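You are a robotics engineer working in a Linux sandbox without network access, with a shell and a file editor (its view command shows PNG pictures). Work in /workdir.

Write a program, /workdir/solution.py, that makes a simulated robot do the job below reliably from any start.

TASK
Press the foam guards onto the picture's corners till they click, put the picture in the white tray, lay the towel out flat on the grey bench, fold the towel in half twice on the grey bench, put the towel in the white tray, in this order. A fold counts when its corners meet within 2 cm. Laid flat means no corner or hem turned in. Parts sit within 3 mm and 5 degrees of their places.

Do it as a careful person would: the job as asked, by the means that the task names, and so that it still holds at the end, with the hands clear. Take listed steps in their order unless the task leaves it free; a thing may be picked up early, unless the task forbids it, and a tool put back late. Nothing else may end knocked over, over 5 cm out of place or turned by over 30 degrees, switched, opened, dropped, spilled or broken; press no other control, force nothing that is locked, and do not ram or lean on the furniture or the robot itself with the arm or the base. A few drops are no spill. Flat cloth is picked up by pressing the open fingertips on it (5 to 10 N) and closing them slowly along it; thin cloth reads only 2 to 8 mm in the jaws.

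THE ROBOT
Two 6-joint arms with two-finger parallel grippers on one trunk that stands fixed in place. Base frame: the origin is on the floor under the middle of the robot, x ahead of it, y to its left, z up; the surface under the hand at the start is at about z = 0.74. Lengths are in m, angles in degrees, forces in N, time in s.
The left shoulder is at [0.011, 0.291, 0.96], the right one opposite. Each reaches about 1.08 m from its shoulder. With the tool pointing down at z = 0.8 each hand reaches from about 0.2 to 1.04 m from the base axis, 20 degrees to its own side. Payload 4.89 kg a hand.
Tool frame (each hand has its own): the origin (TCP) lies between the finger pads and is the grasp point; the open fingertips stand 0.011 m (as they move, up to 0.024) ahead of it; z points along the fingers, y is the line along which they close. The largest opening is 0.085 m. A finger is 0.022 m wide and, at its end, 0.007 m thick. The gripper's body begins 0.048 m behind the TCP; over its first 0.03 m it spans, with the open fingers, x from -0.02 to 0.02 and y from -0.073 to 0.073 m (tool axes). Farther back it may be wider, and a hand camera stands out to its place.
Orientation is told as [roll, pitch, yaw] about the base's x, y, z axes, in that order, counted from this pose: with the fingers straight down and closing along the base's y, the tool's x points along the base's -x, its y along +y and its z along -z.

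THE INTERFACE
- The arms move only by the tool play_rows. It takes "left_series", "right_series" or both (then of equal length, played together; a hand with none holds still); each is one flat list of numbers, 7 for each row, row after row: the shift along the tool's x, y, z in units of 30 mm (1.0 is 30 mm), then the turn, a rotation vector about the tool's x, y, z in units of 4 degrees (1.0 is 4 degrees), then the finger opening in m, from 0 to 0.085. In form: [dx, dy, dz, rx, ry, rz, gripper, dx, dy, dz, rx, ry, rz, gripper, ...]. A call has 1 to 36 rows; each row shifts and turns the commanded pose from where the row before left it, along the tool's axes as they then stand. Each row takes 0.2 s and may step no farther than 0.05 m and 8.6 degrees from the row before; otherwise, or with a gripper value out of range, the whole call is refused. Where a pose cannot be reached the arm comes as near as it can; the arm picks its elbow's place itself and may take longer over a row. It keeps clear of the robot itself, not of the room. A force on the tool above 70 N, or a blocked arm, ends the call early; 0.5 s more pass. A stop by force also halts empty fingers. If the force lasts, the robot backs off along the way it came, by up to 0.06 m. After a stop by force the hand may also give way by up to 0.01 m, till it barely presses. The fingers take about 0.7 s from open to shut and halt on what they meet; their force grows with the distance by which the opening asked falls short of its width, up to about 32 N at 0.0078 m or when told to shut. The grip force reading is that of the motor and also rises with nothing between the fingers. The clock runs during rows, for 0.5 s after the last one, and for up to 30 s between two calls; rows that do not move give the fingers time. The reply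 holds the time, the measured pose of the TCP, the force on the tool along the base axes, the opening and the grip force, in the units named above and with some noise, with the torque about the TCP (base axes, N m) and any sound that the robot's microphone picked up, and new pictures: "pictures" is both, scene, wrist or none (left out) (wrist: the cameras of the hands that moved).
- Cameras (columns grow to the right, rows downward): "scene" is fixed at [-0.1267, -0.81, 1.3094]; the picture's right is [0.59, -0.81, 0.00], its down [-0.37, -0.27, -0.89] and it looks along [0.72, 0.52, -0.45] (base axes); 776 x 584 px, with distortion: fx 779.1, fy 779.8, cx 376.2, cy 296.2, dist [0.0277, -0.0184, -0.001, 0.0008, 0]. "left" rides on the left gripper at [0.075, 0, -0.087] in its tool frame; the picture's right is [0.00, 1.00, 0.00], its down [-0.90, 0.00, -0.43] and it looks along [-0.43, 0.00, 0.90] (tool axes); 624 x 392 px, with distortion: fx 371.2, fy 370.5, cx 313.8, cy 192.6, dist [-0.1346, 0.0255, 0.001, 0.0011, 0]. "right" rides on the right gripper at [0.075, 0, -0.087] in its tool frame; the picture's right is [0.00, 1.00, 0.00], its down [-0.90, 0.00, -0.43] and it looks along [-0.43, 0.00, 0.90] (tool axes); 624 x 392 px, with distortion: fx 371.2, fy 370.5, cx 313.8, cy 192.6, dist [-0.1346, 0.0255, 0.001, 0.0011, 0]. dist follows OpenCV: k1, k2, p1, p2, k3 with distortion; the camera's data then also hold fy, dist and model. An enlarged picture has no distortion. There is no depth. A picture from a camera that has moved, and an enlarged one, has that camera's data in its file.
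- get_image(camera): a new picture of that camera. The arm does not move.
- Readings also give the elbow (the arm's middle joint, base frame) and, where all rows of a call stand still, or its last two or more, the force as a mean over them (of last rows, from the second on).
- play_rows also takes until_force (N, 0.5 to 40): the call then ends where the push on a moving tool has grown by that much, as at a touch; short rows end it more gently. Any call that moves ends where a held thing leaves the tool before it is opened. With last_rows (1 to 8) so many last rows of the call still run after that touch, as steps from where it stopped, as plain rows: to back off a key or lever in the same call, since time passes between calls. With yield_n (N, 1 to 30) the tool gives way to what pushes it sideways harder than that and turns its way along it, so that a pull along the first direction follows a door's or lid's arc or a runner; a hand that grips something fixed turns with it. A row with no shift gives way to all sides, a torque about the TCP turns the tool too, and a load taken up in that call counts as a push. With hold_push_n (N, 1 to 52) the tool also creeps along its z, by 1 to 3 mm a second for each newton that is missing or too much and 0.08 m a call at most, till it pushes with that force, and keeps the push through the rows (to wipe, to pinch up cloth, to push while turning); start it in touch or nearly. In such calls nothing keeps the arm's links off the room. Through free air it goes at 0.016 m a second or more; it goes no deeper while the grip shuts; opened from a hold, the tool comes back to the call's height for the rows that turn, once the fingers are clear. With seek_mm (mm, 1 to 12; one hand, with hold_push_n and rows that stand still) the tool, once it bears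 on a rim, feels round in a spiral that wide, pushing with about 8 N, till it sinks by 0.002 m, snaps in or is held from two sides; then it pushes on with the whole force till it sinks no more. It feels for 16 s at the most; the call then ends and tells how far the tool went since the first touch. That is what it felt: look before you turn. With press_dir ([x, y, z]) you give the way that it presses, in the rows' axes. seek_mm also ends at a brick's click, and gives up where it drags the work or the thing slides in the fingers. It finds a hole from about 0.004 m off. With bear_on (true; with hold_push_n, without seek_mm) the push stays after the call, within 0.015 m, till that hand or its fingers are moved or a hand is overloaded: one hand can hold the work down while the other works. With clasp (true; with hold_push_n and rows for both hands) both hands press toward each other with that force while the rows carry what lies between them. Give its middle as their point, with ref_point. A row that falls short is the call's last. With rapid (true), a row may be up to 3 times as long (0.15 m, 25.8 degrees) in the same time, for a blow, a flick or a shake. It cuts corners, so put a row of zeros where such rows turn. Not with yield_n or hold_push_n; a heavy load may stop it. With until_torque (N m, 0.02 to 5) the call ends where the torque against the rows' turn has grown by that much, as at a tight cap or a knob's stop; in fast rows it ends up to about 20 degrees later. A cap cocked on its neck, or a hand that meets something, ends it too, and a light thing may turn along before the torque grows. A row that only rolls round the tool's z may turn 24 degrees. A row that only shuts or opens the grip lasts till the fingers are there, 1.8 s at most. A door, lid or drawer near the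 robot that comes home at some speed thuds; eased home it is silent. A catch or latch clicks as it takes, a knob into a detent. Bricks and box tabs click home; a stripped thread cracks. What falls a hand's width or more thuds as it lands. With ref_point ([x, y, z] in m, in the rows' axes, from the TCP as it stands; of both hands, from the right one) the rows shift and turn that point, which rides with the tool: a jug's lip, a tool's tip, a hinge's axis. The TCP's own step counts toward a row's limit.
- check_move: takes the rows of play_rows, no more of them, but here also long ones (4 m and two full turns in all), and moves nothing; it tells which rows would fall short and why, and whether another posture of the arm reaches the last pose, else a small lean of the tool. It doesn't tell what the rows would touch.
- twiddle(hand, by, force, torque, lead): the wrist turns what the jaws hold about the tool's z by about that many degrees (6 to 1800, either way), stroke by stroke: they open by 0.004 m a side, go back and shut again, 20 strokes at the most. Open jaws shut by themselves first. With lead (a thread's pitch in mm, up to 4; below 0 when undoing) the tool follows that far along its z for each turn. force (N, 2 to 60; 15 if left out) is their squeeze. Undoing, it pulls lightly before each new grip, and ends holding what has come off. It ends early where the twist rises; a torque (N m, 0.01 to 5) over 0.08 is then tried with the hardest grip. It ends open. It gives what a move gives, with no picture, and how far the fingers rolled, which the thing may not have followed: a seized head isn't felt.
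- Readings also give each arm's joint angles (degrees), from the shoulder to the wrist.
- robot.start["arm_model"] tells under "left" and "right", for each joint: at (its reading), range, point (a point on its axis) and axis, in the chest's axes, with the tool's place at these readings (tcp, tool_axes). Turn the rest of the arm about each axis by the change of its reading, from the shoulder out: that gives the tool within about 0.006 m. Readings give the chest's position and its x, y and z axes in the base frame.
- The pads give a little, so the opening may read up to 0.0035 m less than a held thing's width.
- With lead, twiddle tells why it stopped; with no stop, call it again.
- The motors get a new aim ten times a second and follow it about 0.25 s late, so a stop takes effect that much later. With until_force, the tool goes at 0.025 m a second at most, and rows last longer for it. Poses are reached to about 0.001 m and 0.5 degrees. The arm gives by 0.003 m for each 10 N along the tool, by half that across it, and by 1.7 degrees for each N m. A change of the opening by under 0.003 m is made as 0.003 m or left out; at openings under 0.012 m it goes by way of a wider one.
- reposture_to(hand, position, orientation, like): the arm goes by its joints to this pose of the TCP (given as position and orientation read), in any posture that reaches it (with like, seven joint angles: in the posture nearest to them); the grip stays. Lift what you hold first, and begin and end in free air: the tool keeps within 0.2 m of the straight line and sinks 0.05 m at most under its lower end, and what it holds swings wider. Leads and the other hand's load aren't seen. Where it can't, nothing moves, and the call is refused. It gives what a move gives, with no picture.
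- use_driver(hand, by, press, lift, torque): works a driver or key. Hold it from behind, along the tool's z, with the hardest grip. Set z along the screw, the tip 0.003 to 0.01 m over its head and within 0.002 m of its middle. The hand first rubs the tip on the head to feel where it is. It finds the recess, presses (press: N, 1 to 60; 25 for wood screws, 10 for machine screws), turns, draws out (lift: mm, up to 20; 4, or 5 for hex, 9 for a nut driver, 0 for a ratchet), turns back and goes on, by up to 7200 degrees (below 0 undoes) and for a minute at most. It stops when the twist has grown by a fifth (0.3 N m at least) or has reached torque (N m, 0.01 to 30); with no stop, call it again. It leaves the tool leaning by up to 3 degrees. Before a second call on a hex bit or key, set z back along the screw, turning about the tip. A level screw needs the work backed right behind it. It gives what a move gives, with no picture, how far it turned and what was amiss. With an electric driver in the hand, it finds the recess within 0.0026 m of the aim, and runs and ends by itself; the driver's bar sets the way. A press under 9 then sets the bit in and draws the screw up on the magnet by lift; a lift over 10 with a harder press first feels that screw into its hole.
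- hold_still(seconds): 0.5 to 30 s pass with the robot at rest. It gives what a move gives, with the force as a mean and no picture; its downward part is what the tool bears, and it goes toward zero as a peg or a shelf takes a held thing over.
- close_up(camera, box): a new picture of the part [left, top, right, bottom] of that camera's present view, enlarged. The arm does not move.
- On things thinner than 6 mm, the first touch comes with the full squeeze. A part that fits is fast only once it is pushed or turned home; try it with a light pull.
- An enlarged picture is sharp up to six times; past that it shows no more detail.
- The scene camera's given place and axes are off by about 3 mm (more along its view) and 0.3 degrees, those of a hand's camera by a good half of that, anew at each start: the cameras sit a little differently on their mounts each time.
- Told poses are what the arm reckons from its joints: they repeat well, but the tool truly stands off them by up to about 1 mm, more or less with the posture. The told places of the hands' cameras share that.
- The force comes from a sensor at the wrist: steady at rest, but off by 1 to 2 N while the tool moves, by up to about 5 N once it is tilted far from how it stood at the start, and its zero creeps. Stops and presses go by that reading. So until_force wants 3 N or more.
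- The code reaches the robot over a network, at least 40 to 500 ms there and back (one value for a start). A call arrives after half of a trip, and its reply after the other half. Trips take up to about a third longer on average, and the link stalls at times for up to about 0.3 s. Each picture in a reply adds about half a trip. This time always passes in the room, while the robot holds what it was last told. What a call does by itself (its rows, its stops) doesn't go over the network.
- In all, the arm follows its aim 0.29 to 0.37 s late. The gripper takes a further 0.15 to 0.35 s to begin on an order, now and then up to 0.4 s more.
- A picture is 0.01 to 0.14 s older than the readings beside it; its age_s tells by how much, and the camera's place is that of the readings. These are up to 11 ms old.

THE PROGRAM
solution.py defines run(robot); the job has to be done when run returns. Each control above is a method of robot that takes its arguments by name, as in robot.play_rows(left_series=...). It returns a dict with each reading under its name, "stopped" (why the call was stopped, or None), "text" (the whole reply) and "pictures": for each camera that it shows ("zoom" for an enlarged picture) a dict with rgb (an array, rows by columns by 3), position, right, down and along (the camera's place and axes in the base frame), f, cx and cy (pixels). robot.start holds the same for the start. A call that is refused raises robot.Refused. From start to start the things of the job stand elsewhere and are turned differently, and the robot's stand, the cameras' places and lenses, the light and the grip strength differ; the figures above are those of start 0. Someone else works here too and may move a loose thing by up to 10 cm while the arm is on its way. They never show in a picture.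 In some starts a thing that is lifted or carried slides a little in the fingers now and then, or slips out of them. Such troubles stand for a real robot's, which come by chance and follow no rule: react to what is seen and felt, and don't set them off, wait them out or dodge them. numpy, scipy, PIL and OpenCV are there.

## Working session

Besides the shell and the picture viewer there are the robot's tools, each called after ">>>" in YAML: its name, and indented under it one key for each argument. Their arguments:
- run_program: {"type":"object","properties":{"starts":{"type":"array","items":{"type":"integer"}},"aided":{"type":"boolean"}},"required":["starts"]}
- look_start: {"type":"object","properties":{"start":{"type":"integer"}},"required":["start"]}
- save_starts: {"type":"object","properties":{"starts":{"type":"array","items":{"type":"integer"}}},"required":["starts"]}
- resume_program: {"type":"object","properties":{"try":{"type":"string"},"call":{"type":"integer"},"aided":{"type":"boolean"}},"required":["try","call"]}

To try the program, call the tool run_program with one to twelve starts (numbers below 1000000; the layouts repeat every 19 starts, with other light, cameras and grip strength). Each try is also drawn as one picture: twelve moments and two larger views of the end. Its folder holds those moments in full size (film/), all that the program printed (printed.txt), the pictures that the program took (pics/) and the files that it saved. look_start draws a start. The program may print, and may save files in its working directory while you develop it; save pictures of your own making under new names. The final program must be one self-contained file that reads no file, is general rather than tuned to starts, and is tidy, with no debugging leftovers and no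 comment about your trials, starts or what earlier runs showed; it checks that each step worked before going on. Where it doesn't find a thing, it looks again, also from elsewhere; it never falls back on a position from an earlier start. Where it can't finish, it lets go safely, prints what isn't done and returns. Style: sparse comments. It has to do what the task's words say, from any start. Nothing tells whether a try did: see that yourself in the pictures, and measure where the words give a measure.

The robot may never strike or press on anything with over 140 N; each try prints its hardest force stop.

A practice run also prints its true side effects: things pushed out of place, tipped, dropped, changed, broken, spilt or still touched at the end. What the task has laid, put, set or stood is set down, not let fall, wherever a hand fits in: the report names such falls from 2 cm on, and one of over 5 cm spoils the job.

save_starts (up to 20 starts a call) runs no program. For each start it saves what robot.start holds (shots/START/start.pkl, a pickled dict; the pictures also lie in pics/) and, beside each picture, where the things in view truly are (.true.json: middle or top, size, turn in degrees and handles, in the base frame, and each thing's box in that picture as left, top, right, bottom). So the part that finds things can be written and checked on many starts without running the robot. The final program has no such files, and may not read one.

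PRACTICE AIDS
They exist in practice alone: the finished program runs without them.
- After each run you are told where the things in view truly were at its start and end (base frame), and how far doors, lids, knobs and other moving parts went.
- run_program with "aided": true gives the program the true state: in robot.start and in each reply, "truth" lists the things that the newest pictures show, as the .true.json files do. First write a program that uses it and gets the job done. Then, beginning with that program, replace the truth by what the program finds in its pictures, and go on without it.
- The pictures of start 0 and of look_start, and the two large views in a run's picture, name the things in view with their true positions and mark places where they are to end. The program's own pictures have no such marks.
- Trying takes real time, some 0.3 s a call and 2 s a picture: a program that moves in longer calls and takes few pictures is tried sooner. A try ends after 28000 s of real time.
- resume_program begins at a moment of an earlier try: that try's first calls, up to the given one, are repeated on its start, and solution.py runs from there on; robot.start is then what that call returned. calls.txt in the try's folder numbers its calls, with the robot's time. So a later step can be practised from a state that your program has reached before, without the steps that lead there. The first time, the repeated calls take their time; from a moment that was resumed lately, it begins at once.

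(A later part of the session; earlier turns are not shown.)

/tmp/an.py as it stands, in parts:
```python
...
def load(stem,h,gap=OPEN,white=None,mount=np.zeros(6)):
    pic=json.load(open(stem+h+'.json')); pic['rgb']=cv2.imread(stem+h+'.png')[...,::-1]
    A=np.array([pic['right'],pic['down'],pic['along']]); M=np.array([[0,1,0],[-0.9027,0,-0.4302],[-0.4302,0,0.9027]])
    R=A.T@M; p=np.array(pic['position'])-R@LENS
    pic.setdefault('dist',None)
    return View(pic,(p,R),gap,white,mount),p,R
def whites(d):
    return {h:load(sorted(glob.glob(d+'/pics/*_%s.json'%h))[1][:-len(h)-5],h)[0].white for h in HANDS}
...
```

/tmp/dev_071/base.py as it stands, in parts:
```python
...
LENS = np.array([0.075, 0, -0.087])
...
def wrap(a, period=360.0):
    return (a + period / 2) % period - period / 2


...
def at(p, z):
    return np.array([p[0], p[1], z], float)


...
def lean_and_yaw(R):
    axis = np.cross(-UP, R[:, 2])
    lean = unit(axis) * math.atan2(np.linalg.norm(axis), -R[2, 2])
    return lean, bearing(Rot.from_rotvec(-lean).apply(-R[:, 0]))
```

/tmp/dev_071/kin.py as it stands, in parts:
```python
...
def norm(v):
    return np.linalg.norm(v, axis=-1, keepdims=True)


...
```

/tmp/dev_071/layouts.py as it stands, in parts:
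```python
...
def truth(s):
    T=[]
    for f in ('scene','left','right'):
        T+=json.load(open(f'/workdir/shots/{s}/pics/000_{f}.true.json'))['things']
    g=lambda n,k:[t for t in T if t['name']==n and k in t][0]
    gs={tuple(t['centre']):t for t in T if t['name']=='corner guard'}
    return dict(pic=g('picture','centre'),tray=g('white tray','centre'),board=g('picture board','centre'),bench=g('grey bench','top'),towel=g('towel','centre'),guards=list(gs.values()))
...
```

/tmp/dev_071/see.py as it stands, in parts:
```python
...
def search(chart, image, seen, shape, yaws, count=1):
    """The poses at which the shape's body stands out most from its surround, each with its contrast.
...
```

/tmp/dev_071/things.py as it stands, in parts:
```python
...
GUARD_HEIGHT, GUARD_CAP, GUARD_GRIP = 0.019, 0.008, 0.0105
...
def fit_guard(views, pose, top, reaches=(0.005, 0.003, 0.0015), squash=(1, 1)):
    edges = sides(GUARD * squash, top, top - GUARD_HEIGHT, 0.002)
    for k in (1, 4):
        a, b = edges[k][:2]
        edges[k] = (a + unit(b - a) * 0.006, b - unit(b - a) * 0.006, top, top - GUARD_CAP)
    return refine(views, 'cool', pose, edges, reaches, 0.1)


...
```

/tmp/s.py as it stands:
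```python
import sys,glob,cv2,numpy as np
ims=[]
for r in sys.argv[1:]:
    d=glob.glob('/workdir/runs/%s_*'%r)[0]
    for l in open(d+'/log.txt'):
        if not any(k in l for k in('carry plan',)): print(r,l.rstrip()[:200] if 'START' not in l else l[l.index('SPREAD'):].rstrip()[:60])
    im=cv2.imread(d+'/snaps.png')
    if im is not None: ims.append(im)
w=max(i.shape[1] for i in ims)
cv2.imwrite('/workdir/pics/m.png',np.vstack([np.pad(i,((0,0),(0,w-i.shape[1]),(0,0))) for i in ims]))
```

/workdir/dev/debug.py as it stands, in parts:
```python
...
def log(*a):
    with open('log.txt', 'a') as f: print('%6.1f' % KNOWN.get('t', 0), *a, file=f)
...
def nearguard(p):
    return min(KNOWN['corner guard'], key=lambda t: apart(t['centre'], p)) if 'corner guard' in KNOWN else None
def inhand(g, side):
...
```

View /workdir/pics/m.png

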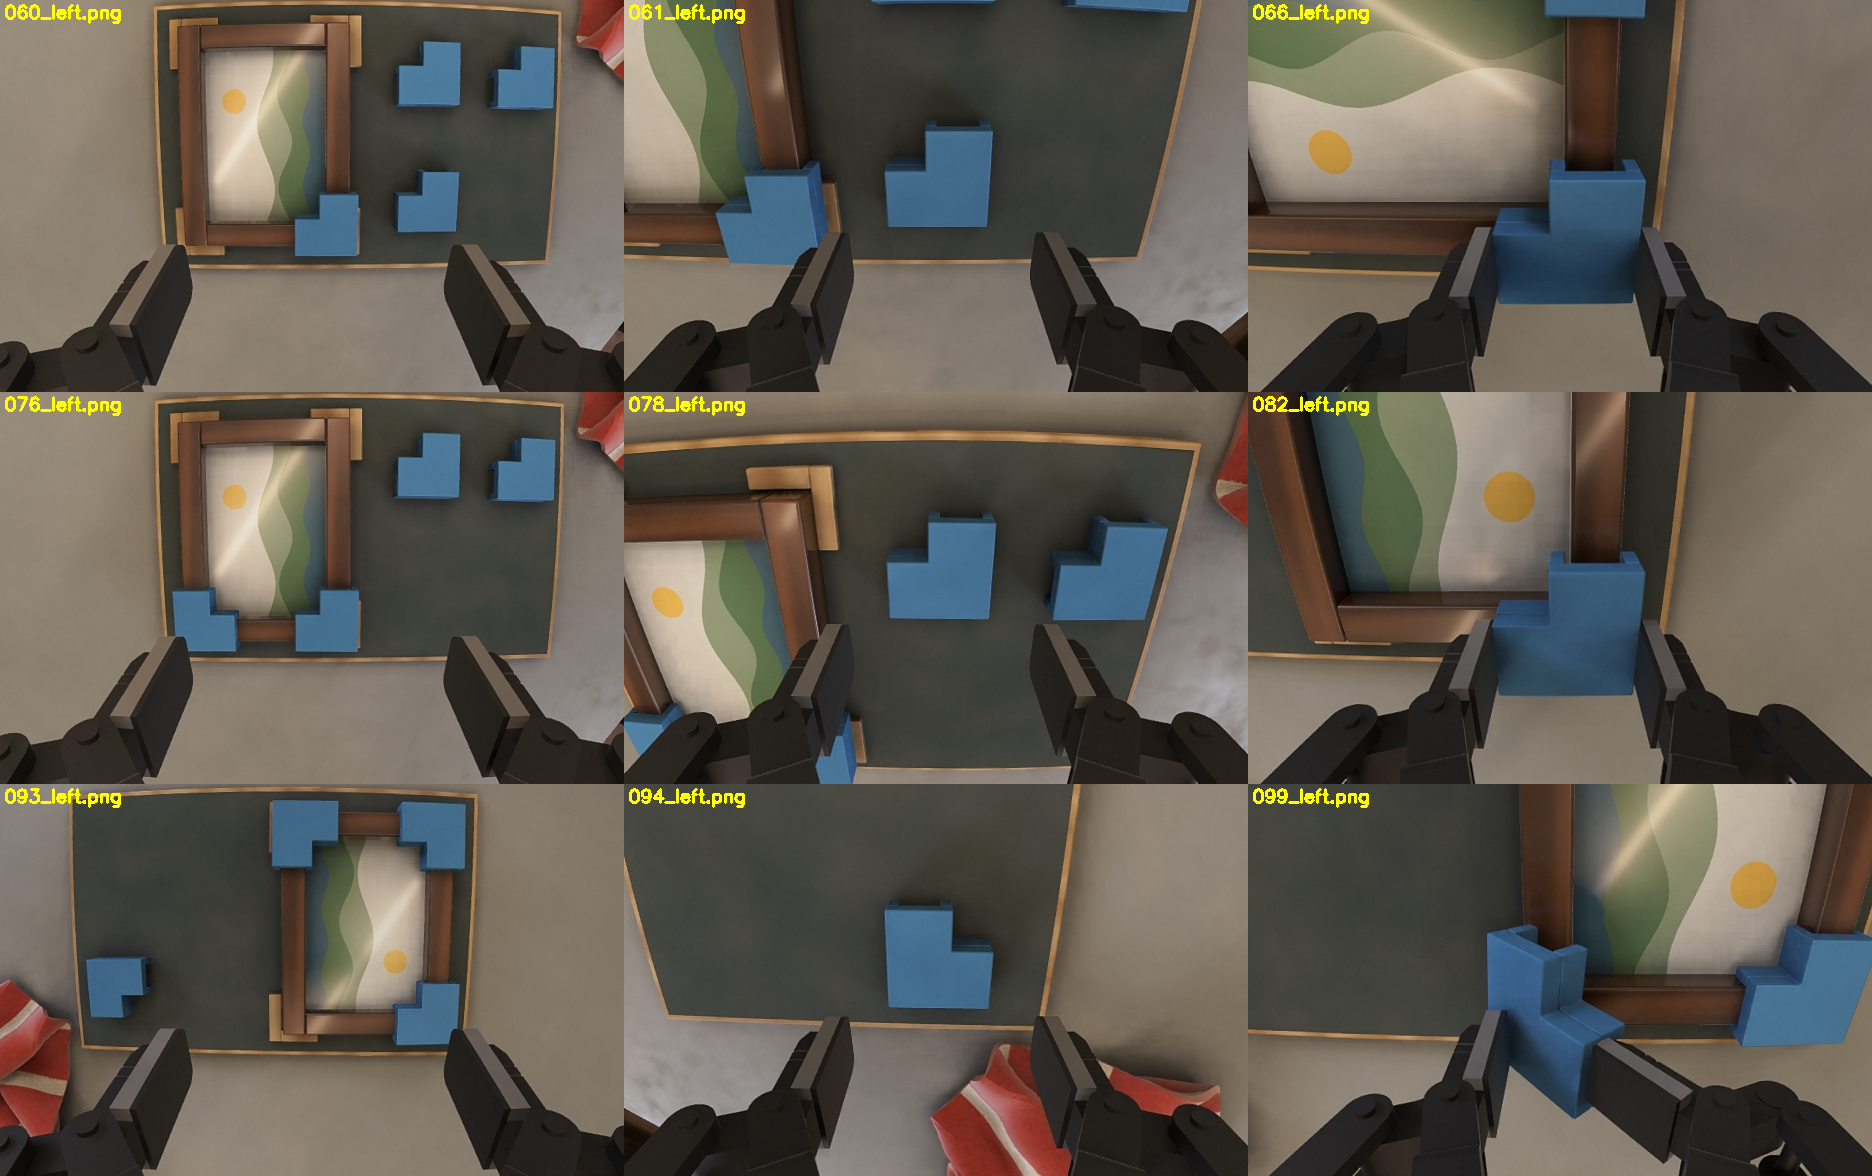

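```bash
cd /workdir; grep -n "0\.027\|0\.03[0-9]\b" dev/e*.py | grep -i "None, None\|grip\|open" | cut -c1-220 | head -20; ls runs | head -80 | tr '\n' ' '; grep -l "  grip " runs/*/log.txt | cut -d/ -f2 | cut -c1-3 | uniq | tr '\n' ' '
```

```text
dev/e20.py:12:        if s == 2: job.move(h, *[(None, None, w) for w in (0.05, 0.045, 0.04, 0.035, 0.03, 0.025)])
dev/e24.py:25:    job.move(A, (None, None, 0.035), (), (), (p - 0.06 * z,), (p - 0.08 * z + 0.1 * along + 0.1 * UP,), step=0.025)
dev/e24.py:39:    job.move(B, (None, None, 0.035), (), (), (p - 0.05 * z,), (at(p - 0.05 * z, 0.93),), step=0.02)
dev/e29.py:17:    job.move(h, (None, None, 0.034), (), (at(p, 0.9),))
dev/e30.py:31:    job.move(h, jaw(q - 0.035 * X, S, OPEN), step=0.025); shot('before')
002_start0 003_start7 004_start0 004_start7 004_start9 005_start104 005_start123 005_start142 005_start161 005_start180 005_start199 005_start218 005_start28 005_start47 005_start66 005_start85 005_start9 006_start104 006_start123 006_start142 006_start161 006_start180 006_start199 006_start218 006_start28 006_start47 006_start66 006_start85 006_start9 007_start28 007_start47 007_start9 008_start104 008_start123 008_start142 008_start161 008_start180 008_start199 008_start218 008_start28 008_start47 008_start66 008_start85 008_start9 009_start104 009_start123 009_start142 009_start161 009_start180 009_start199 009_start218 009_start28 009_start47 009_start66 009_start85 009_start9 010_start104 010_start123 010_start142 010_start161 010_start180 010_start199 010_start218 010_start28 010_start47 010_start66 010_start85 010_start9 011_start104 011_start123 011_start142 011_start161 011_start180 011_start199 011_start218 011_start28 011_start47 011_start66 011_start85 011_start9 021 022 024 025 028 029 046 060 067 073 
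```

```bash
cd /workdir; for r in $(grep -l "  grip " runs/*/log.txt | cut -d/ -f2 | cut -c1-3 | uniq); do echo "== $r: $(grep -h '  grip ' runs/${r}_*/log.txt | wc -l) grips, $(grep -h '  over [0-9]' runs/${r}_*/log.txt | wc -l) overs"; grep -h "  grip \|  over [0-9]" runs/${r}_*/log.txt | head -4 | cut -c1-130; done
```

```text
== 021: 24 grips, 0 overs
  70.9  grip 0.0413 3.0 [-0.1 -0.5  1. ]
  83.3  grip 0.0406 2.7 [-0.4 -0.3  0.7]
  96.1  grip 0.0413 2.8 [-0.7  0.2  2.9]
 108.3  grip 0.0406 2.6 [-0.2 -0.2  1.6]
== 022: 8 grips, 32 overs
  64.2  grip 0.0323 12.1 [-0.7  0.   1.1]
  66.5  over 2 0.032 12.5 agree 0.62 0.79 (-3.5 -0.1 1.4) (-0.3 -0.9 0.8) off [ 1.5 -0.1 -0.6]
  70.0  over 2 0.032 13.1 agree 0.64 0.77 (-3.1 -0.8 0.2) (-0.2 -0.9 0.8) off [0.2 0.5 0.6]
  73.5  over 2 0.032 13.2 agree 0.72 0.76 (-3.0 -0.4 0.8) (-0.2 -0.9 0.8) off [ 0.1  0.2 -0. ]
== 024: 8 grips, 19 overs
  69.0  grip 0.0378 4.7 [ 0.3  0.  -0.4]
  72.1  over 2 0.0474 31.9 agree 0.68 0.77 (-0.7 -0.3 1.4) (-0.7 -0.5 -0.2) off [-0.7  0.5 -0.6]
  76.2  over 2 0.0477 31.6 agree 0.64 0.67 (-1.2 -0.2 0.3) (-1.2 -0.6 0.7) off [-0.7 -0.7  0.4]
  94.9  grip 0.0378 5.1 [ 0.  -0.2  0.3]
== 025: 15 grips, 24 overs
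 115.0  grip 0.0376 4.8 [-0.3 -0.4  1.5]
 118.5  over 0 0.0376 4.8 agree 0.86 0.91 (-0.5 1.6 -1.5) (1.3 1.1 0.0) off [ 0.8 -1.5  1.6]
 120.3  over 0 0.0376 4.5 agree 0.84 0.85 (-0.7 2.1 -1.0) (1.1 1.3 0.1) off [-0.1 -0.8  0.1]
 122.1  over 0 0.0376 4.7 agree 0.86 0.91 (-0.3 2.1 -0.8) (1.2 1.2 0.2) off [-0.3 -0.   0. ]
== 028: 15 grips, 34 overs
  89.7  grip 0.0276 36.8 [-0.6  0.   0.4]
  92.5  over 2 0.0276 37.3 agree 0.94 0.67 (-0.7 -2.2 0.8) (-0.8 -2.3 0.5) off [-0.  -2.1  0.6]
  94.3  over 2 0.0276 37.2 agree 0.78 0.68 (-0.6 -1.5 0.1) (-0.7 -2.4 0.6) off [-0.2 -0.   0.5]
  96.2  over 2 0.0276 36.8 agree 0.78 0.68 (-0.7 -2.6 0.7) (-0.8 -2.4 0.7) off [-0.2 -0.1  0. ]
== 029: 46 grips, 54 overs
 136.6  grip 0.0312 33.9 [ 0.7 -0.6  1. ] inhand [-1, 0, 3]
 139.8  over 0 0.0473 agree 0.59 0.90 over 3.4 inhand [-1, 0, 2] (-0.8 0.4 0.1) seat [0, 1] [-1, 1]
 164.4  grip 0.0281 33.9 [ 0.1 -0.1  3.7] inhand [-1, 0, 2]
 168.8  over 3 0.0473 agree 0.85 0.70 over 3.6 inhand [-1, 1, 2] (-1.2 2.1 0.2) seat [2, 1] [1, 3]
== 046: 50 grips, 55 overs
  47.0  grip 0.0317 14.3 [-0.2  0.   3. ] inhand [0, 0, 1] over 0.6
  50.2  over 2 0.0474 agree 0.67 0.71 over 0.6 inhand [0, 1, 0] (-0.6 -1.0 -0.7) seat [0, 1] [-1, 0]
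  76.6  grip 0.0317 14.5 [-0.2  0.1  2.4] inhand [-1, -1, 1] over 1.0
  81.6  over 1 0.0477 agree 0.68 0.95 over 1.0 inhand [-2, 0, 1] (-0.6 2.1 -0.3) seat [1, 0] [0, 1]
== 060: 50 grips, 55 overs
  80.0  grip 0.0309 16.3 [-0.6 -0.1  2.5] inhand [0, 0, 0] over -0.8
  83.9  over 2 0.0476 agree 0.85 0.71 over -0.8 inhand [0, 0, -3] (0.6 1.0 0.8) seat [-1, 1] [0, 0]
 113.4  grip 0.0299 18.9 [-0.6 -0.3  0.2] inhand [-1, 1, 0] over 1.0
 118.7  over 1 0.0476 agree 0.52 0.74 over 1.0 inhand [-1, 0, 6] (-5.0 2.3 -0.3) seat [1, 1] [0, 0]
== 067: 52 grips, 51 overs
  52.7  grip 0.0308 16.3 [-0.2  0.4  3.2] inhand [-3, 0, 1] over 0.3
  56.0  over 2 0.0472 agree 0.85 0.71 over 0.3 inhand [-2, 0, -2] (-0.1 0.0 0.6) seat [0, 0] [-1, -2]
  87.9  grip 0.0308 16.5 [-0.5 -0.3  1.4] inhand [-2, 0, 0] over 0.5
  92.4  over 1 0.0472 agree 0.72 0.76 over 0.5 inhand [-2, 0, -1] (-0.8 0.0 2.5) seat [0, 0] [0, -1]
== 073: 54 grips, 50 overs
  93.3  grip 0.0308 17.8 [ 0.1 -0.6  0.3] inhand [0, 0, -1] over -0.1
  97.4  over 2 0.0477 agree 1.00 0.67 over -0.1 inhand [1, 0, -2] (0.9 1.7 0.6) seat [1, 0] [-1, 0]
 130.7  grip 0.0308 16.5 [ 0.3 -0.2 -0.7] inhand [0, -7, 0] over 0.8
 136.0  over 1 0.0709 agree 0.20 0.80 over 0.8 inhand [2, 3, -10] (2.0 -3.8 1.5) seat [2, 0] [1, 0]
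```

```bash
cd /workdir; cat /tmp/an.py; sed -n '27,190p' dev/see.py; sed -n '30,80p' dev/things.py
```

```text
import sys,glob,json,os,re
os.chdir('/tmp')
src=''.join(open('/workdir/dev/%s.py'%p).read()+'\n\n' for p in 'base debug kin rig see things cloth scout rigid soft'.split())
exec(src)
sys.path.insert(0,'/tmp'); from hp import held
def load(stem,h,gap=OPEN,white=None,mount=np.zeros(6)):
    pic=json.load(open(stem+h+'.json')); pic['rgb']=cv2.imread(stem+h+'.png')[...,::-1]
    A=np.array([pic['right'],pic['down'],pic['along']]); M=np.array([[0,1,0],[-0.9027,0,-0.4302],[-0.4302,0,0.9027]])
    R=A.T@M; p=np.array(pic['position'])-R@LENS
    pic.setdefault('dist',None)
    return View(pic,(p,R),gap,white,mount),p,R
def whites(d):
    return {h:load(sorted(glob.glob(d+'/pics/*_%s.json'%h))[1][:-len(h)-5],h)[0].white for h in HANDS}
def mounts(d):
    M={h:np.zeros(6) for h in HANDS}
    for l in open(d+'/log.txt'):
        if ' mount ' in l: M[l.split()[2]]+=np.array(l[l.index('[')+1:l.index(']')].split(),float)/1000
    return M
def states(d):
    L=open(d+'/log.txt').read().split('\n'); T=[json.loads(l) for l in open(d+'/truth.jsonl')]
    def tow(t):
        r=[x for e in T if e['t']<=t+0.06 for x in e['truth'] if x['name']=='towel']
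        return np.array(r[-1]['own_corners'])
    S={}
    for l in L:
        w=l.split()
        if len(w)<2: continue
        if w[1]=='flat?':
            F=tow(float(w[0])); c=F.mean(0); ids=[int(np.argmax((F-c)[:,:2]@v)) for v in ((-1,1),(1,1),(1,-1),(-1,-1))]; S['flat']=F[ids]; S['yaw']=bearing(F[ids[1]]-F[ids[0]])
        if w[1] in('FOLD1','FOLD2','BOXED'): S[w[1]]=tow(float(w[0]))[ids]
        if w[1]=='BOXED': S['byaw']=float(w[2])
    return S
class View:
    """A hand camera's picture with its colours sorted out."""

    def __init__(self, pic, tool, gap, white=None, mount=np.zeros(6)):
        self.rgb = np.ascontiguousarray(pic['rgb'][..., :3]).astype(np.uint8)
        self.c = np.array(pic['position'], float)
        u, _, vt = np.linalg.svd(np.array([pic['right'], pic['down'], pic['along']], float))
        self.c += mount[:3] @ u @ vt
        self.A = Rot.from_rotvec(-mount[3:]).as_matrix() @ u @ vt
        self.K = np.array([[pic['f'], 0, pic['cx']], [0, pic.get('fy', pic['f']), pic['cy']], [0, 0, 1.0]])
        self.dist = np.array(pic['dist'] if pic.get('dist') is not None else [0.0] * 5, float)
        self.free = self.beside_fingers(tool, gap)
        soft = cv2.GaussianBlur(self.rgb.astype(np.float32), (0, 0), 0.8) + 4
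        self.white = self.bench_colour(soft) if white is None else white
        r, g, b = cv2.split(soft / self.white.astype(np.float32))
        rg, gb = np.log(r / g), np.log(g / b)
        self.light = (r + g + b) / 3
        self.warm = rg + gb
        self.cool = b - r
        self.rusty = ramp(rg, -0.08, 0.3)
        self.red = ramp(rg - gb, 0.2, 0.4)
        self.blue = ramp(self.cool, 0.4, 0.6) * ramp(self.warm, -0.4, -0.6)
        self.brown = ramp(rg, 0.05, 0.2) * (1 - self.red) * ramp(gb, 0.5, 0.4)
        self.grey = ramp(np.hypot(rg, gb), 0.2, 0.12) * ramp(self.light, 0.5, 0.72)
        near = cv2.GaussianBlur(self.red, (0, 0), 10) + 1e-4
        self.cream = ramp(self.light * near / (cv2.GaussianBlur(r * self.red, (0, 0), 10) + 2e-4), 0.88, 1.06) * (1 - self.red)
        self.dark = -self.light
        self.slate = np.maximum(ramp(self.light, 0.75, 0.6) * ramp(rg, 0.06, 0.0), self.blue)
        self.line = ramp(cv2.morphologyEx(np.log(self.light), cv2.MORPH_TOPHAT, np.ones((7, 7))), 0.02, 0.14)
        self.bare = self.free * (cv2.morphologyEx(self.red, cv2.MORPH_CLOSE, np.ones((15, 15))) < 0.5)
        self.plain = self.bare * (cv2.dilate(self.blue, np.ones((5, 5))) < 0.5)

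    def beside_fingers(self, tool, gap):
        p, R = tool
        free = np.ones(self.rgb.shape[:2], np.float32)
        tip, y = tip_lead(gap), gap / 2
        pad = [(0.013, y - 0.001, tip + 0.002), (0.013, y + 0.010, tip + 0.002), (0.013, y - 0.001, tip - 0.04), (0.013, y + 0.017, tip - 0.04)]
        link = [(0.016, y - 0.001, tip - 0.036), (0.016, y + 0.027, tip - 0.03), (0.02, 0.012 + y / 3, -0.035), (0.02, 0.045 + y * 0.7, -0.035)]
        for side in (1, -1):
            for part in (pad, link):
                uv = self.project(p + np.array([(s * a, side * b, c) for a, b, c in part for s in (1, -1)]) @ R.T, clip=False)
                cv2.fillConvexPoly(free, cv2.convexHull(np.int32(uv.round())), 0)
        return free

    def bench_colour(self, soft):
        px = soft[self.free > 0][::7]
        px = px[px.mean(1) > np.percentile(px.mean(1), 35)]
        tint = np.log(px[:, :2] / px[:, 1:])
        count, xs, ys = np.histogram2d(*tint.T, bins=50, range=[[-0.2, 0.3]] * 2)
        i, j = np.unravel_index(np.argmax(cv2.GaussianBlur(count, (0, 0), 2)), count.shape)
        return np.median(px[np.hypot(tint[:, 0] - xs[i], tint[:, 1] - ys[j]) < 0.05], 0)

    def project(self, P, clip=True):
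        q = (np.asarray(P, float) - self.c) @ self.A.T
        z = np.maximum(q[..., 2], 1e-6)
        x, y = q[..., 0] / z, q[..., 1] / z
        r2 = x * x + y * y
        k1, k2, p1, p2, k3 = self.dist
        off = ((q[..., 2] < 0.01) | (r2 > 1.6)) & clip
        r2 = np.minimum(r2, 1.6)
        k = 1 + r2 * (k1 + r2 * (k2 + r2 * k3))
        u = (x * k + 2 * p1 * x * y + p2 * (r2 + 2 * x * x)) * self.K[0, 0] + self.K[0, 2]
        v = (y * k + p1 * (r2 + 2 * y * y) + 2 * p2 * x * y) * self.K[1, 1] + self.K[1, 2]
        return np.stack([np.where(off, -1e4, u), np.where(off, -1e4, v)], -1)

    def sample(self, P, layer):
        uv = self.project(P).astype(np.float32)
        return cv2.remap(getattr(self, layer), uv[..., 0], uv[..., 1], cv2.INTER_LINEAR)


class Chart:
    """A level sheet at height z on which views are drawn; rows run along x, columns along y."""

    def __init__(self, views, centre, half, res, z):
        self.views, self.res, self.z = views, res, z
        half = np.broadcast_to(half, 2)
        self.origin = np.asarray(centre, float)[:2] - half
        self.P = self.point(np.moveaxis(np.indices(np.int32(2 * half / res) + 1), 0, -1))

    def point(self, ij):
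        xy = self.origin + np.asarray(ij, float) * self.res
        return np.concatenate([xy, np.full(xy.shape[:-1] + (1,), self.z)], -1)

    def pixels(self, P):
        return np.int32(np.round((np.asarray(P, float)[..., :2] - self.origin) / self.res))[..., ::-1].copy()

    def draw(self, layer, where='free', P=None):
        total, seen, P = 0, 0, self.P if P is None else P
        for view in self.views:
            w = (view.sample(P, where) > 0.99) * ((view.c[2] - self.z) / np.linalg.norm(P - view.c, axis=-1)) ** 8
            total, seen = total + w * view.sample(P, layer), seen + w
        return (total / np.maximum(seen, 1e-9)).astype(np.float32), (seen > 0).astype(np.float32)


def search(chart, image, seen, shape, yaws, count=1):
    """The poses at which the shape's body stands out most from its surround, each with its contrast.
    A shape is a list of outlines, the outermost first, each labelled BODY, AROUND or EITHER."""
    n = int(np.linalg.norm(shape[0][0], axis=1).max() / chart.res) + 1
    best, best_yaw = np.full(image.shape, -9.0, np.float32), np.zeros(image.shape)
    for yaw in yaws:
        stencil = np.zeros((2 * n + 1, 2 * n + 1), np.uint8)
        for outline, label in shape:
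            ij = place((0, 0, yaw), outline)[:, 1::-1] / chart.res + n
            cv2.fillPoly(stencil, [np.int32(ij * 16)], label, shift=4)
        means, share = [], 1.0
        for label in (BODY, AROUND):
            k = np.float32(stencil == label)
            k /= k.sum()
            part = np.maximum(cv2.filter2D(seen, -1, k, borderType=cv2.BORDER_CONSTANT), 1e-3)
            means.append(cv2.filter2D(image * seen, -1, k, borderType=cv2.BORDER_CONSTANT) / part)
            share = share * np.minimum(part / 0.75, 1)
        score = (means[0] - means[1]) * share
        best_yaw[score > best] = yaw
        best = np.maximum(best, score)
    found = []
    for _ in range(count):
        ij = np.unravel_index(np.argmax(best), best.shape)
        found.append((np.array([*chart.point(ij)[:2], best_yaw[ij]]), float(best[ij])))
        best[np.linalg.norm(chart.P - chart.P[ij], axis=-1) < 0.6 * np.ptp(shape[1][0], axis=0).min()] = -9
    return found


def refine(views, layer, pose, edges, reaches, least, where='free'):
    """Fits the pose to the steps down in a layer across edges (from, to, top z, foot z; the thing on their left).
    Gives the pose and the share of the edges in sight that agree."""
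    points, normals, heights = [], [], []
    for a, b, top, foot in edges:
        a, b = np.array(a, float), np.array(b, float)
        for t in np.linspace(0, 1, int(np.linalg.norm(b - a) / 0.002) + 2):
            points.append(a + t * (b - a))
            normals.append(unit([b[1] - a[1], a[0] - b[0]]))
            heights.append((top, foot))
    points, normals, heights = np.array(points), np.array(normals), np.array(heights)
    pose, agree = np.array(pose, float), 0.0
    for reach in reaches:
        n = place((0, 0, pose[2]), normals)
        offsets = np.linspace(-1, 1, 41) * (reach + 0.002)
        k = max(1, round(0.0012 / (offsets[1] - offsets[0])))
        rows, misses, weights, shown = [], [], [], 0
        for view in views:
            facing = np.sum((view.c - place(pose, points)) * n, 1) > 0
            P = place(pose, points, np.where(facing, heights[:, 1], heights[:, 0]))
            lines = P[:, None] + offsets[:, None] * n[:, None]
            profile = cv2.GaussianBlur(view.sample(lines, layer), (2 * k + 1, 1), 0)
            step = profile[:, :-2 * k] - profile[:, 2 * k:]
            peak = np.maximum(step - 0.7 * step.max(1, keepdims=True), 0) + 1e-9
            peak *= np.abs(np.arange(step.shape[1]) - step.argmax(1)[:, None]) <= 2 * k
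            clear = view.sample(lines, where).min(1) > 0.99
            shown += clear.sum()
            arm = P - at(pose, 0)
            rows.append(np.c_[n[:, :2], arm[:, 0] * n[:, 1] - arm[:, 1] * n[:, 0]])
            misses.append(peak @ offsets[k:-k] / (peak.sum(1) + 1e-12))
            weights.append(clear * ramp(step.max(1), least / 2, least * 1.5))
        J, miss, weight = np.vstack(rows), np.concatenate(misses), np.concatenate(weights)
        change = np.zeros(3)
        for scale in (reach, reach / 2, reach / 4, reach / 4):
            w = weight / (1 + ((miss - J @ change) / scale) ** 2) ** 2
            change = np.linalg.solve(J.T @ (J * w[:, None]) + np.diag([0.3, 0.3, 0.0003]), J.T @ (w * miss))
        pose += [change[0], change[1], math.degrees(change[2])]
        agree = np.sum((weight > 0.5) & (np.abs(miss - J @ change) < 0.6 * reach)) / max(shown, 0.3 * len(points))
    return pose, agree
    chart = Chart(views, centre, half, 0.003, foot + 0.016)
    shape = rings(FRAME_SIZE, (0.012, AROUND), (0, BODY), (-BAR, AROUND))
    (pose, score), = search(chart, *chart.draw('brown', 'plain'), shape, np.arange(0, 180, 3.0))
    pose, agree = fit_frame(views, pose, foot)
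    return pose if score > 0.3 and agree > 0.45 else None


def fit_guard(views, pose, top, reaches=(0.005, 0.003, 0.0015), squash=(1, 1)):
    edges = sides(GUARD * squash, top, top - GUARD_HEIGHT, 0.002)
    for k in (1, 4):
        a, b = edges[k][:2]
        edges[k] = (a + unit(b - a) * 0.006, b - unit(b - a) * 0.006, top, top - GUARD_CAP)
    return refine(views, 'cool', pose, edges, reaches, 0.1)


def find_guards(views, centre, half, top):
    chart = Chart(views, centre, half, 0.002, top - 0.004)
    found = search(chart, *chart.draw('blue'), [(oblong(0.06, 0.06), AROUND), (GUARD, BODY)], np.arange(0, 360, 9.0), 6)
    fits = [fit_guard(views, pose, top) for pose, score in found if score > 0.45]
    return [pose for pose, agree in fits if agree > 0.55]


def find_board(views, centre, half, front=0):
    chart = Chart(views, centre, half, 0.004, BOARD_TOP)
    slate, seen = chart.draw('slate', 'bare')
    a, b = BOARD_SIZE
    shape = rings(BOARD_SIZE, (0.016, AROUND), (-0.004, BODY), (-0.02, EITHER))
    (pose, score), = search(chart, slate, seen * (chart.P[..., 0] > front), shape, np.arange(0, 180, 3.0))
    pose, _ = refine(views, 'dark', pose, sides(oblong(a - 0.007, b - 0.007), BOARD_TOP, BOARD_TOP, 0.01), (0.012, 0.006, 0.004), 0.08, 'bare')
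    return pose if score > 0.25 else None


def find_tray(views, centre, half):
    """The tray is known by the thin bright line of its rim."""
    shape = rings(TRAY_SIZE, (0.024, AROUND), (0.008, EITHER), (0.001, BODY), (-0.005, EITHER), (-0.012, AROUND), (-0.03, EITHER))
    chart = Chart(views, centre, half, 0.004, TRAY_RIM)
    line, seen = chart.draw('line', 'bare')
    (pose, score), = search(chart, cv2.dilate(line, np.ones((3, 3))), seen, shape, np.arange(0, 180, 3.0))
    pose, agree = refine(views, 'line', pose, sides(oblong(*TRAY_SIZE), TRAY_RIM, TRAY_RIM, 0.01), (0.008, 0.005), 0.1, 'bare')
    return pose if score > 0.35 and agree > 0.6 else None


def find_front(views):
    """The x of the bench's front edge."""
    chart = Chart(views, (0.45, -0.1), (0.4, 0.5), 0.004, BENCH)
    grey, seen = chart.draw('grey')
    solid = cv2.erode(np.uint8((grey > 0.5) | (seen == 0)), np.ones((12, 5), np.uint8), anchor=(2, 0)) * seen
    first = solid.argmax(0)[solid.any(0)]
    return chart.point((np.percentile(first, 35), 0))[0] + 0.009 if len(first) > 50 else None
```

```bash
cd /workdir; cat runs/073_start48/pics/099_left.json; echo; cat > /tmp/hg.py <<'E'
exec(open('/tmp/an.py').read())
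from multiprocessing import Pool
def one(d):
    out=[]; W=whites(d)['left']; Lg=open(d+'/log.txt').read().split('\n')
    M=[np.array(l[l.index('[')+1:l.index(']')].split(),float)/1000 for l in Lg if ' mount left' in l]
    if not M: return []
    T=[json.loads(l) for l in open(d+'/truth.jsonl')]; prev=''
    pics=[]
    for f in sorted(glob.glob(d+'/pics/*_left.json'))[:45]:
        pic=json.load(open(f)); A=np.array([pic['right'],pic['down'],pic['along']]); R=A.T@np.array([[0,1,0],[-0.9027,0,-0.4302],[-0.4302,0,0.9027]]); p=np.array(pic['position'])-R@LENS
        if p[2]<0.816 and R[2,2]<-0.99: pics.append((f,p,R))
    for l in Lg:
        w=l.split()
        if len(w)>3 and w[1]=='over' and ' grip ' in prev:
            t=float(w[0]); gap=float(w[3]); over=float(w[8])/1000+GUARD_GRIP
            G=[x for e in T if abs(e['t']-t)<0.06 for x in e['truth'] if x['name']=='corner guard']
            ih=np.array(eval(re.search(r'inhand (\[.*?\])',l).group(1)))/1000+(0.007,0,GUARD_GRIP+0.0095)
            c=[(np.linalg.norm(p+R@ih-g['centre']),f,g) for f,p,R in pics for g in G]
            if not c: continue
            e,f,g=min(c,key=lambda x:x[0])
            if e>0.003: continue
            v,p,R=load(f[:-9],'left',gap,W,M[0]); side=int(abs(wrap(lean_and_yaw(R)[1]-180-g['yaw']))>45)
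            held=at(p+0.007*R[:,0],lean_and_yaw(R)[1]-180-90*side); res=[]
            for dz in np.arange(-0.009,0.0091,0.0015):
                pose,a=fit_guard([v],held,p[2]-over+dz,(0.007,0.005,0.003,0.0015)); res.append((a,dz,*((pose[:2]-g['centre'][:2])@R[:2,:2]),wrap(pose[2]-g['yaw'])))
            out.append((d[-12:],t,g['centre'][2]+0.0095-(p[2]-over),g.get('tilt',0),np.array(res)))
        if ' ! ' not in l: prev=l
    return out
import pickle
with Pool(8) as P_: O=sum(P_.map(one,sorted(glob.glob('/workdir/runs/067_*')+glob.glob('/workdir/runs/073_*'))),[])
pickle.dump(O,open('/tmp/hg.pkl','wb'))
for n,t,dz,tl,r in O[::3]+[o for o in O if abs(o[2])>0.0035]:
    k=r[:,0].argmax(); print(n,t,'true dz %.1f tilt %d'%(1000*dz,tl),'best %.1f'%(1000*r[k,1]),(r[:,0]*10).round().astype(int),'err0',(r[6,2:4]*1000).round(1),'errb',(r[k,2:4]*1000).round(1))
E
python3 /tmp/hg.py
```

```text
{"position": [0.7071, 0.1186, 0.9031], "right": [0.8216, 0.5701, -0.0048], "down": [0.5161, -0.7401, 0.4312], "along": [0.2423, -0.3567, -0.9023], "f": 371.2, "cx": 313.8, "cy": 192.6, "fy": 370.5, "dist": [-0.1346, 0.0255, 0.001, 0.0011, 0], "model": "radial", "age_s": 0.043}
/067_start17 56.0 true dz 1.8 tilt 0 best -3.0 [ 5  6  6  7 10 10  8  6  6  6  6  6  4] err0 [0.4 0.2] errb [-2.2 -0.1]
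/067_start17 197.8 true dz -0.5 tilt 1 best -4.5 [ 6  6  8 10 10  9  7  6  6  6  4  5  5] err0 [0.3 0.2] errb [-3.9  0.3]
/067_start19 127.9 true dz -0.4 tilt 1 best -4.5 [ 6  6  8 10 10 10  7  6  6  6  4  3  5] err0 [ 1.  -0.9] errb [-3.  -1.1]
/067_start21 89.4 true dz -1.0 tilt 1 best -6.0 [ 6  9 10 10  8  6  6  6  6  4  4  4  5] err0 [2.2 0.6] errb [-3.2  0.3]
/067_start24 84.9 true dz -1.2 tilt 3 best -3.0 [ 6  6  8 10 10 10  7  6  5  5  4  4  4] err0 [-0.2  0.3] errb [-2.4  0.1]
/067_start24 186.1 true dz -0.1 tilt 0 best -3.0 [ 6  6  6  6 10 10 10  7  6  6  6  4  5] err0 [ 1.  -1.2] errb [-1.6 -1.5]
/067_start25 170.5 true dz -0.2 tilt 1 best -4.5 [ 6  6  6 10 10 10  7  6  6  6  4  5  5] err0 [ 0.8 -0.8] errb [-3.1 -0.5]
/067_start27 103.5 true dz -0.7 tilt 0 best -4.5 [ 6  6  8 10 10  8  6  6  6  6  5  3  4] err0 [0.8 1.8] errb [-3.2  1.6]
/067_start31 53.7 true dz 2.3 tilt 0 best -3.0 [ 4  6  6  6 10 10  9  8  6  6  6  6  4] err0 [-0.9  1.5] errb [-3.6  1.7]
/067_start31 172.7 true dz -0.5 tilt 0 best -3.0 [5 5 9 9 9 8 5 5 5 4 4 4 5] err0 [1.6 0.2] errb [-1.2 -0.5]
/067_start32 124.5 true dz 1.0 tilt 1 best -0.0 [ 5  5  7  6  6  8 10 10  9  8  6  4  6] err0 [0.3 1. ] errb [0.3 1. ]
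/067_start35 106.3 true dz 0.7 tilt 3 best -1.5 [ 5  6  6  6  9 10  9  9  7  7  6  6  3] err0 [-0.8 -0.6] errb [-2.2 -1. ]
/067_start37 54.3 true dz 1.7 tilt 0 best -3.0 [ 6  6  6  8 10 10  9  7  6  6  6  6  3] err0 [1.2 0.8] errb [-1.4  0.5]
/067_start37 172.6 true dz 0.5 tilt 0 best -4.5 [ 6  6  8 10 10  9  6  6  6  6  6  4  3] err0 [ 0.9 -0.9] errb [-3.3 -1.1]
/073_start20 170.1 true dz 1.5 tilt 0 best -1.5 [ 5  7  6  6  6 10 10  9  7  6  6  3  5] err0 [-0.4  0.2] errb [-1.6  0.3]
/073_start28 61.0 true dz 2.3 tilt 2 best -1.5 [ 6  6  6  7  9 10  8  7  7  6  6  4  4] err0 [-1.7 -1.2] errb [-3.1 -1.5]
/073_start28 173.0 true dz -0.6 tilt 2 best -4.5 [ 6  6  8 10 10 10  7  6  6  6  4  4  5] err0 [1.6 1.2] errb [-2.2  1.7]
/073_start33 124.5 true dz -0.9 tilt 1 best -4.5 [ 6  6  8 10 10  9  6  6  6  6  5  6  5] err0 [2.3 1.3] errb [-1.8  1. ]
/073_start38 85.4 true dz -0.4 tilt 1 best -4.5 [ 6  6  6 10 10 10  7  6  6  6  4  6  5] err0 [ 1.1 -0.2] errb [-3.  -0.5]
/073_start40 55.6 true dz 1.6 tilt 1 best -1.5 [5 5 6 6 9 9 9 7 5 5 5 3 3] err0 [-0.7 -1.7] errb [-2.  -1.7]
/073_start40 168.1 true dz 1.4 tilt 1 best -1.5 [ 5  8  6  6  7 10 10  9  6  6  6  6  5] err0 [-0.9  0.8] errb [-2.2  0.8]
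/073_start42 162.3 true dz -1.0 tilt 1 best -3.0 [ 6  7  8 10 10  8  6  5  5  4  4  5  5] err0 [ 1.4 -0.3] errb [-1.  -0.9]
/073_start45 89.0 true dz -2.6 tilt 1 best -7.5 [6 9 9 9 6 5 5 5 4 4 4 4 4] err0 [ 3.8 -1.3] errb [-3.2  0.2]
/073_start48 116.7 true dz -1.2 tilt 0 best -4.5 [ 6  6  6 10 10 10  9  6  6  6  4  6  5] err0 [ 0.  -0.8] errb [-3.9 -0.4]
/073_start49 133.6 true dz -0.4 tilt 2 best -3.0 [5 5 6 8 9 9 6 5 5 5 4 4 4] err0 [ 0.3 -2.6] errb [-2.4 -2. ]
/073_start49 221.4 true dz 1.0 tilt 3 best -1.5 [ 7  6  7  8  8 10 10  7  5  5  4  4  5] err0 [0.5 0.5] errb [-0.6  0.3]
/067_start27 154.1 true dz -4.3 tilt 0 best -9.0 [10 10 10  7  6  6  6  6  4  4  5  5  5] err0 [4.8 1.6] errb [-3.2  1.9]
/073_start20 136.0 true dz 10.0 tilt 36 best -6.0 [3 3 4 4 3 3 2 3 1 3 3 4 4] err0 [-2.5 -0.5] errb [-4.7  2.1]
/073_start20 276.1 true dz 8.9 tilt 0 best 7.5 [4 4 4 4 3 5 5 5 5 7 8 9 6] err0 [-7.5  3.1] errb [-0.4  0.9]
```

```bash
cd /workdir; python3 - <<'E'
import pickle,numpy as np
O=pickle.load(open('/tmp/hg.pkl','rb')); E=[]
for n,t,dz,tl,r in O:
    w=np.maximum(r[:,0]-r[:,0].max()+0.15,0); z=w@r[:,1]/w.sum()
    E.append((z-dz,r[:,0].max(),np.interp(z+0.0033,r[:,1],r[:,2]),np.interp(z+0.0033,r[:,1],r[:,3]),r[6,2],r[6,3]))
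E=np.array(E); ok=E[:,1]>0.7; print(len(E),ok.sum(),np.sort(E[:,1])[:6].round(2)); print((E[ok].mean(0)*1000).round(1),(E[ok].std(0)*1000).round(1),(np.abs(E[ok]).max(0)*1000).round(1))
E
grep -A22 "carried 0.0 " runs/067_start31/log.txt | cut -c1-200; grep -B3 -A8 "carried 0.0 " runs/073_*/log.txt | cut -c6-220
```

```text
76 75 [0.41 0.78 0.87 0.91 0.91 0.91]
[-2.800e+00  9.786e+02  1.300e+00  1.000e-01  5.000e-01  1.000e-01] [ 1.1 40.9  1.   1.   1.8  1. ] [   4.8 1000.     4.2    2.9    7.5    3.1]
 231.6 carried 0.0 [0.1 0.  0.7] [{'centre': [0.611, 0.102, 0.765], 'yaw': -111.0, 'tilt': 9, 'foot_top_z': [0.74, 0.791]}]
 253.3 boxed (-0.8 5.5 2.9) [{'centre': [0.611, 0.102, 0.765], 'yaw': -111.0, 'tilt': 9, 'foot_top_z': [0.74, 0.791]}]
 266.8 bar agree 0.61 (-1.2 -1.9 1.1)
 283.4 bar agree 0.62 (-1.1 -2.1 1.3)
 300.3 bar agree 0.61 (-1.1 -2.1 1.2)
 304.1 FAIL the picture is not in the tray
 308.7 restore [-193.   -6.] -1.5 (-1.0 -2.9 -0.3)
 324.6 restore [ 1. -5.] -0.7 (-2.0 -2.7 -0.1)
073_start38/log.txt- 199.6 pulled [0.    0.219 0.   ] lane 0.406 -0.089 (-0.3 -0.6 0.2) (0.9 0.8 -0.2)
073_start38/log.txt- 209.4 bar agree 0.79 (-2.3 -1.0 0.5)
073_start38/log.txt- 216.3   ! 77 stopped in row 5 (right hand): the held thing left the tool; the commanded pose is now the measured one
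073_start38/log.txt: 216.3 carried 0.0 [0.5 1.  0. ] [{'centre': [0.607, 0.245, 0.769], 'yaw': -164.0, 'tilt': 0, 'foot_top_z': [0.759, 0.779]}]
073_start38/log.txt- 231.7 boxed (-1.6 -0.6 -0.1) [{'centre': [0.607, 0.245, 0.769], 'yaw': -164.0, 'tilt': 0, 'foot_top_z': [0.759, 0.779]}]
073_start38/log.txt- 244.6 bar agree 0.74 (-2.9 -1.5 -0.2)
073_start38/log.txt- 256.6 carried 0.0178 [ 0.8  0.6 -2.7] [{'centre': [0.564, -0.541, 0.852], 'yaw': 176.0, 'tilt': 1, 'foot_top_z': [0.84, 0.863]}]
073_start38/log.txt- 261.6 watch (-0.7 2.8 0.1)
073_start38/log.txt- 267.2 set down -4.0 [-0.1  0.6 -1.8]
073_start38/log.txt- 274.1 boxed (-2.2 -0.3 0.3) [{'centre': [0.564, -0.541, 0.754], 'yaw': 176.0, 'tilt': 0, 'foot_top_z': [0.744, 0.764]}]
073_start38/log.txt- 274.1 seats [(0.89, 1.1), (0.71, 1.0), (0.7, 0.7), (0.7, 0.9)]
073_start38/log.txt- 291.9 mount right 10 [ 1.   2.5  2.  -0.1  3.2  0.5] rms 0.37 ['(-0.4 2.0 0.3)', '(-1.3 1.9 0.3)', '(-1.0 0.4 0.3)', '(-2.5 -1.6 0.3)']

073_start46/log.txt- 238.9 pulled [0.    0.261 0.   ] lane 0.400 -0.094 (-0.2 -1.9 -0.4) (0.6 -2.4 -0.3)
073_start46/log.txt- 254.4 bar agree 0.80 (0.7 -1.9 -0.6)
073_start46/log.txt- 261.8   ! 90 stopped in row 5 (right hand): the held thing left the tool; the commanded pose is now the measured one
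073_start46/log.txt: 261.8 carried 0.0 [-0.1  0.2 -0.5] [{'centre': [0.539, 0.263, 0.768], 'yaw': 132.0, 'tilt': 3, 'foot_top_z': [0.754, 0.781]}]
073_start46/log.txt- 279.1 boxed (-0.7 0.5 -0.4) [{'centre': [0.539, 0.263, 0.768], 'yaw': 132.0, 'tilt': 3, 'foot_top_z': [0.754, 0.781]}]
073_start46/log.txt- 297.8 bar agree 0.75 (1.7 -1.9 -0.4)
073_start46/log.txt- 310.2 carried 0.018 [-0.3  0.1 -2.6] [{'centre': [0.509, -0.531, 0.852], 'yaw': -13.0, 'tilt': 2, 'foot_top_z': [0.84, 0.864]}]
073_start46/log.txt- 315.1 watch (0.1 -0.7 -0.2)
073_start46/log.txt- 321.3 set down -4.0 [-0.7 -0.3 -0.7]
073_start46/log.txt- 328.3 boxed (0.9 -0.9 -0.3) [{'centre': [0.509, -0.53, 0.754], 'yaw': -13.0, 'tilt': 0, 'foot_top_z': [0.744, 0.764]}]
073_start46/log.txt- 328.3 seats [(0.7, 2.7), (0.71, 1.8), (0.68, 1.5), (0.66, 2.5)]
073_start46/log.txt- 347.0 mount right 9 [0.3 1.1 1.2 0.1 0.  0. ] rms 0.46 ['(-1.3 -1.1 -0.3)', '(0.4 -1.4 -0.3)', '(0.1 -0.1 0.7)', '(-0.6 -0.1 -0.3)']
```

```bash
cd /workdir; ls runs/073_start38; cat > /tmp/mv.py <<'E'
import json,glob,numpy as np,sys
for d in sorted(sum([glob.glob('/workdir/runs/%s_*'%r) for r in sys.argv[1:]],[])):
    try: T=[json.loads(l) for l in open(d+'/truth.jsonl')]
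    except Exception: continue
    Lg=open(d+'/log.txt').read().split('\n'); last={}
    for e in T:
        for x in e['truth']:
            if x['name'] in('white tray','picture board','orange t-shirt') and 'centre' in x:
                c=np.array(x['centre'][:2]); k=x['name']
                if k in last and np.linalg.norm(c-last[k][1])>0.012:
                    ev=[l.split()[1] for l in Lg if l.strip() and l.split()[0].replace('.','').isdigit() and last[k][0]-8<=float(l.split()[0])<=e['t']+6]
                    if not({'pulled','restore','slid'}&set(ev)): print(d[-12:],k,last[k][0],e['t'],((c-last[k][1])*1000).round(),ev[:8])
                last[k]=(e['t'],c)
E
python3 /tmp/mv.py 046 060 067 073
```

```text
calls.txt
data.jsonl
film
film.png
log.txt
pics
printed.txt
solution.py
truth.jsonl
s/046_start0 picture board 180.8 185.2 [ -2. 216.] ['bar']
s/046_start1 picture board 229.2 233.7 [  0. 216.] ['bar']
/046_start10 picture board 255.4 262.2 [-177.  196.] ['bar']
/046_start11 picture board 267.3 272.3 [  0. 255.] ['bar']
/046_start17 picture board 333.0 335.2 [ 1. 73.] ['bar']
/046_start18 picture board 181.1 184.3 [  0. 132.] ['bar']
s/046_start2 picture board 184.5 189.0 [  1. 219.] ['bar']
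s/046_start4 picture board 233.4 238.8 [  0. 275.] ['bar']
s/046_start5 picture board 252.6 258.1 [ -2. 268.] ['bar']
s/046_start6 picture board 212.9 217.5 [-147.   89.] ['bar']
s/046_start7 picture board 192.2 196.2 [-38. 149.] ['bar']
s/046_start8 picture board 256.9 262.1 [ -2. 261.] ['bar']
s/060_start1 picture board 256.7 261.2 [  0. 213.] ['bar']
/060_start10 picture board 243.6 250.3 [-176.  197.] ['bar']
/060_start11 picture board 278.6 283.6 [  2. 254.] ['bar']
/060_start12 picture board 242.3 246.5 [  0. 186.] ['bar']
/060_start13 picture board 178.7 186.2 [-86. 343.] ['bar']
/060_start14 picture board 194.3 199.4 [-158.   97.] ['bar']
/060_start15 picture board 77.5 79.3 [26.  0.] ['bar']
/060_start15 picture board 289.9 293.9 [  0. 175.] ['bar']
/060_start16 picture board 199.7 204.7 [  1. 249.] ['bar']
s/060_start3 picture board 169.6 177.3 [-196.  247.] ['bar']
s/060_start5 picture board 256.7 262.2 [ -1. 270.] ['bar']
s/060_start9 picture board 180.1 184.2 [  0. 193.] ['bar']
/067_start17 picture board 227.3 229.6 [ 2. 73.] ['bar']
/067_start19 picture board 185.3 189.7 [  1. 215.] ['bar']
/067_start21 picture board 201.4 206.0 [  0. 223.] ['bar']
/067_start23 picture board 266.3 271.7 [ -1. 273.] ['bar']
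/067_start24 picture board 226.3 231.6 [  0. 272.] ['bar']
/067_start25 picture board 237.8 242.5 [-146.   85.] ['bar']
/067_start26 picture board 235.0 239.0 [-48. 151.] ['bar']
/067_start27 picture board 229.4 234.5 [ -2. 263.] ['bar']
/067_start31 picture board 196.6 200.5 [  0. 192.] ['bar']
/067_start32 picture board 181.1 189.0 [-97. 343.] ['bar']
/067_start35 picture board 203.2 208.2 [ -1. 247.] ['bar']
/067_start37 picture board 202.4 205.6 [  1. 132.] ['bar']
/073_start22 picture board 194.1 201.8 [-196.  244.] ['!', 'press', 'bar']
/073_start28 picture board 205.7 210.1 [  0. 193.] ['bar']
/073_start33 picture board 194.4 199.8 [-168.  107.] ['bar']
/073_start38 picture board 188.1 192.5 [ -1. 216.] ['bar']
/073_start40 picture board 198.3 203.1 [  3. 222.] ['bar']
/073_start42 picture board 227.1 232.4 [  0. 273.] ['bar']
/073_start45 picture board 231.0 235.0 [-49. 151.] ['bar']
/073_start46 picture board 224.2 229.5 [ -1. 257.] ['bar']
/073_start49 picture board 242.9 247.8 [  0. 253.] ['bar']
/073_start54 picture board 226.3 231.4 [  0. 249.] ['bar']
```

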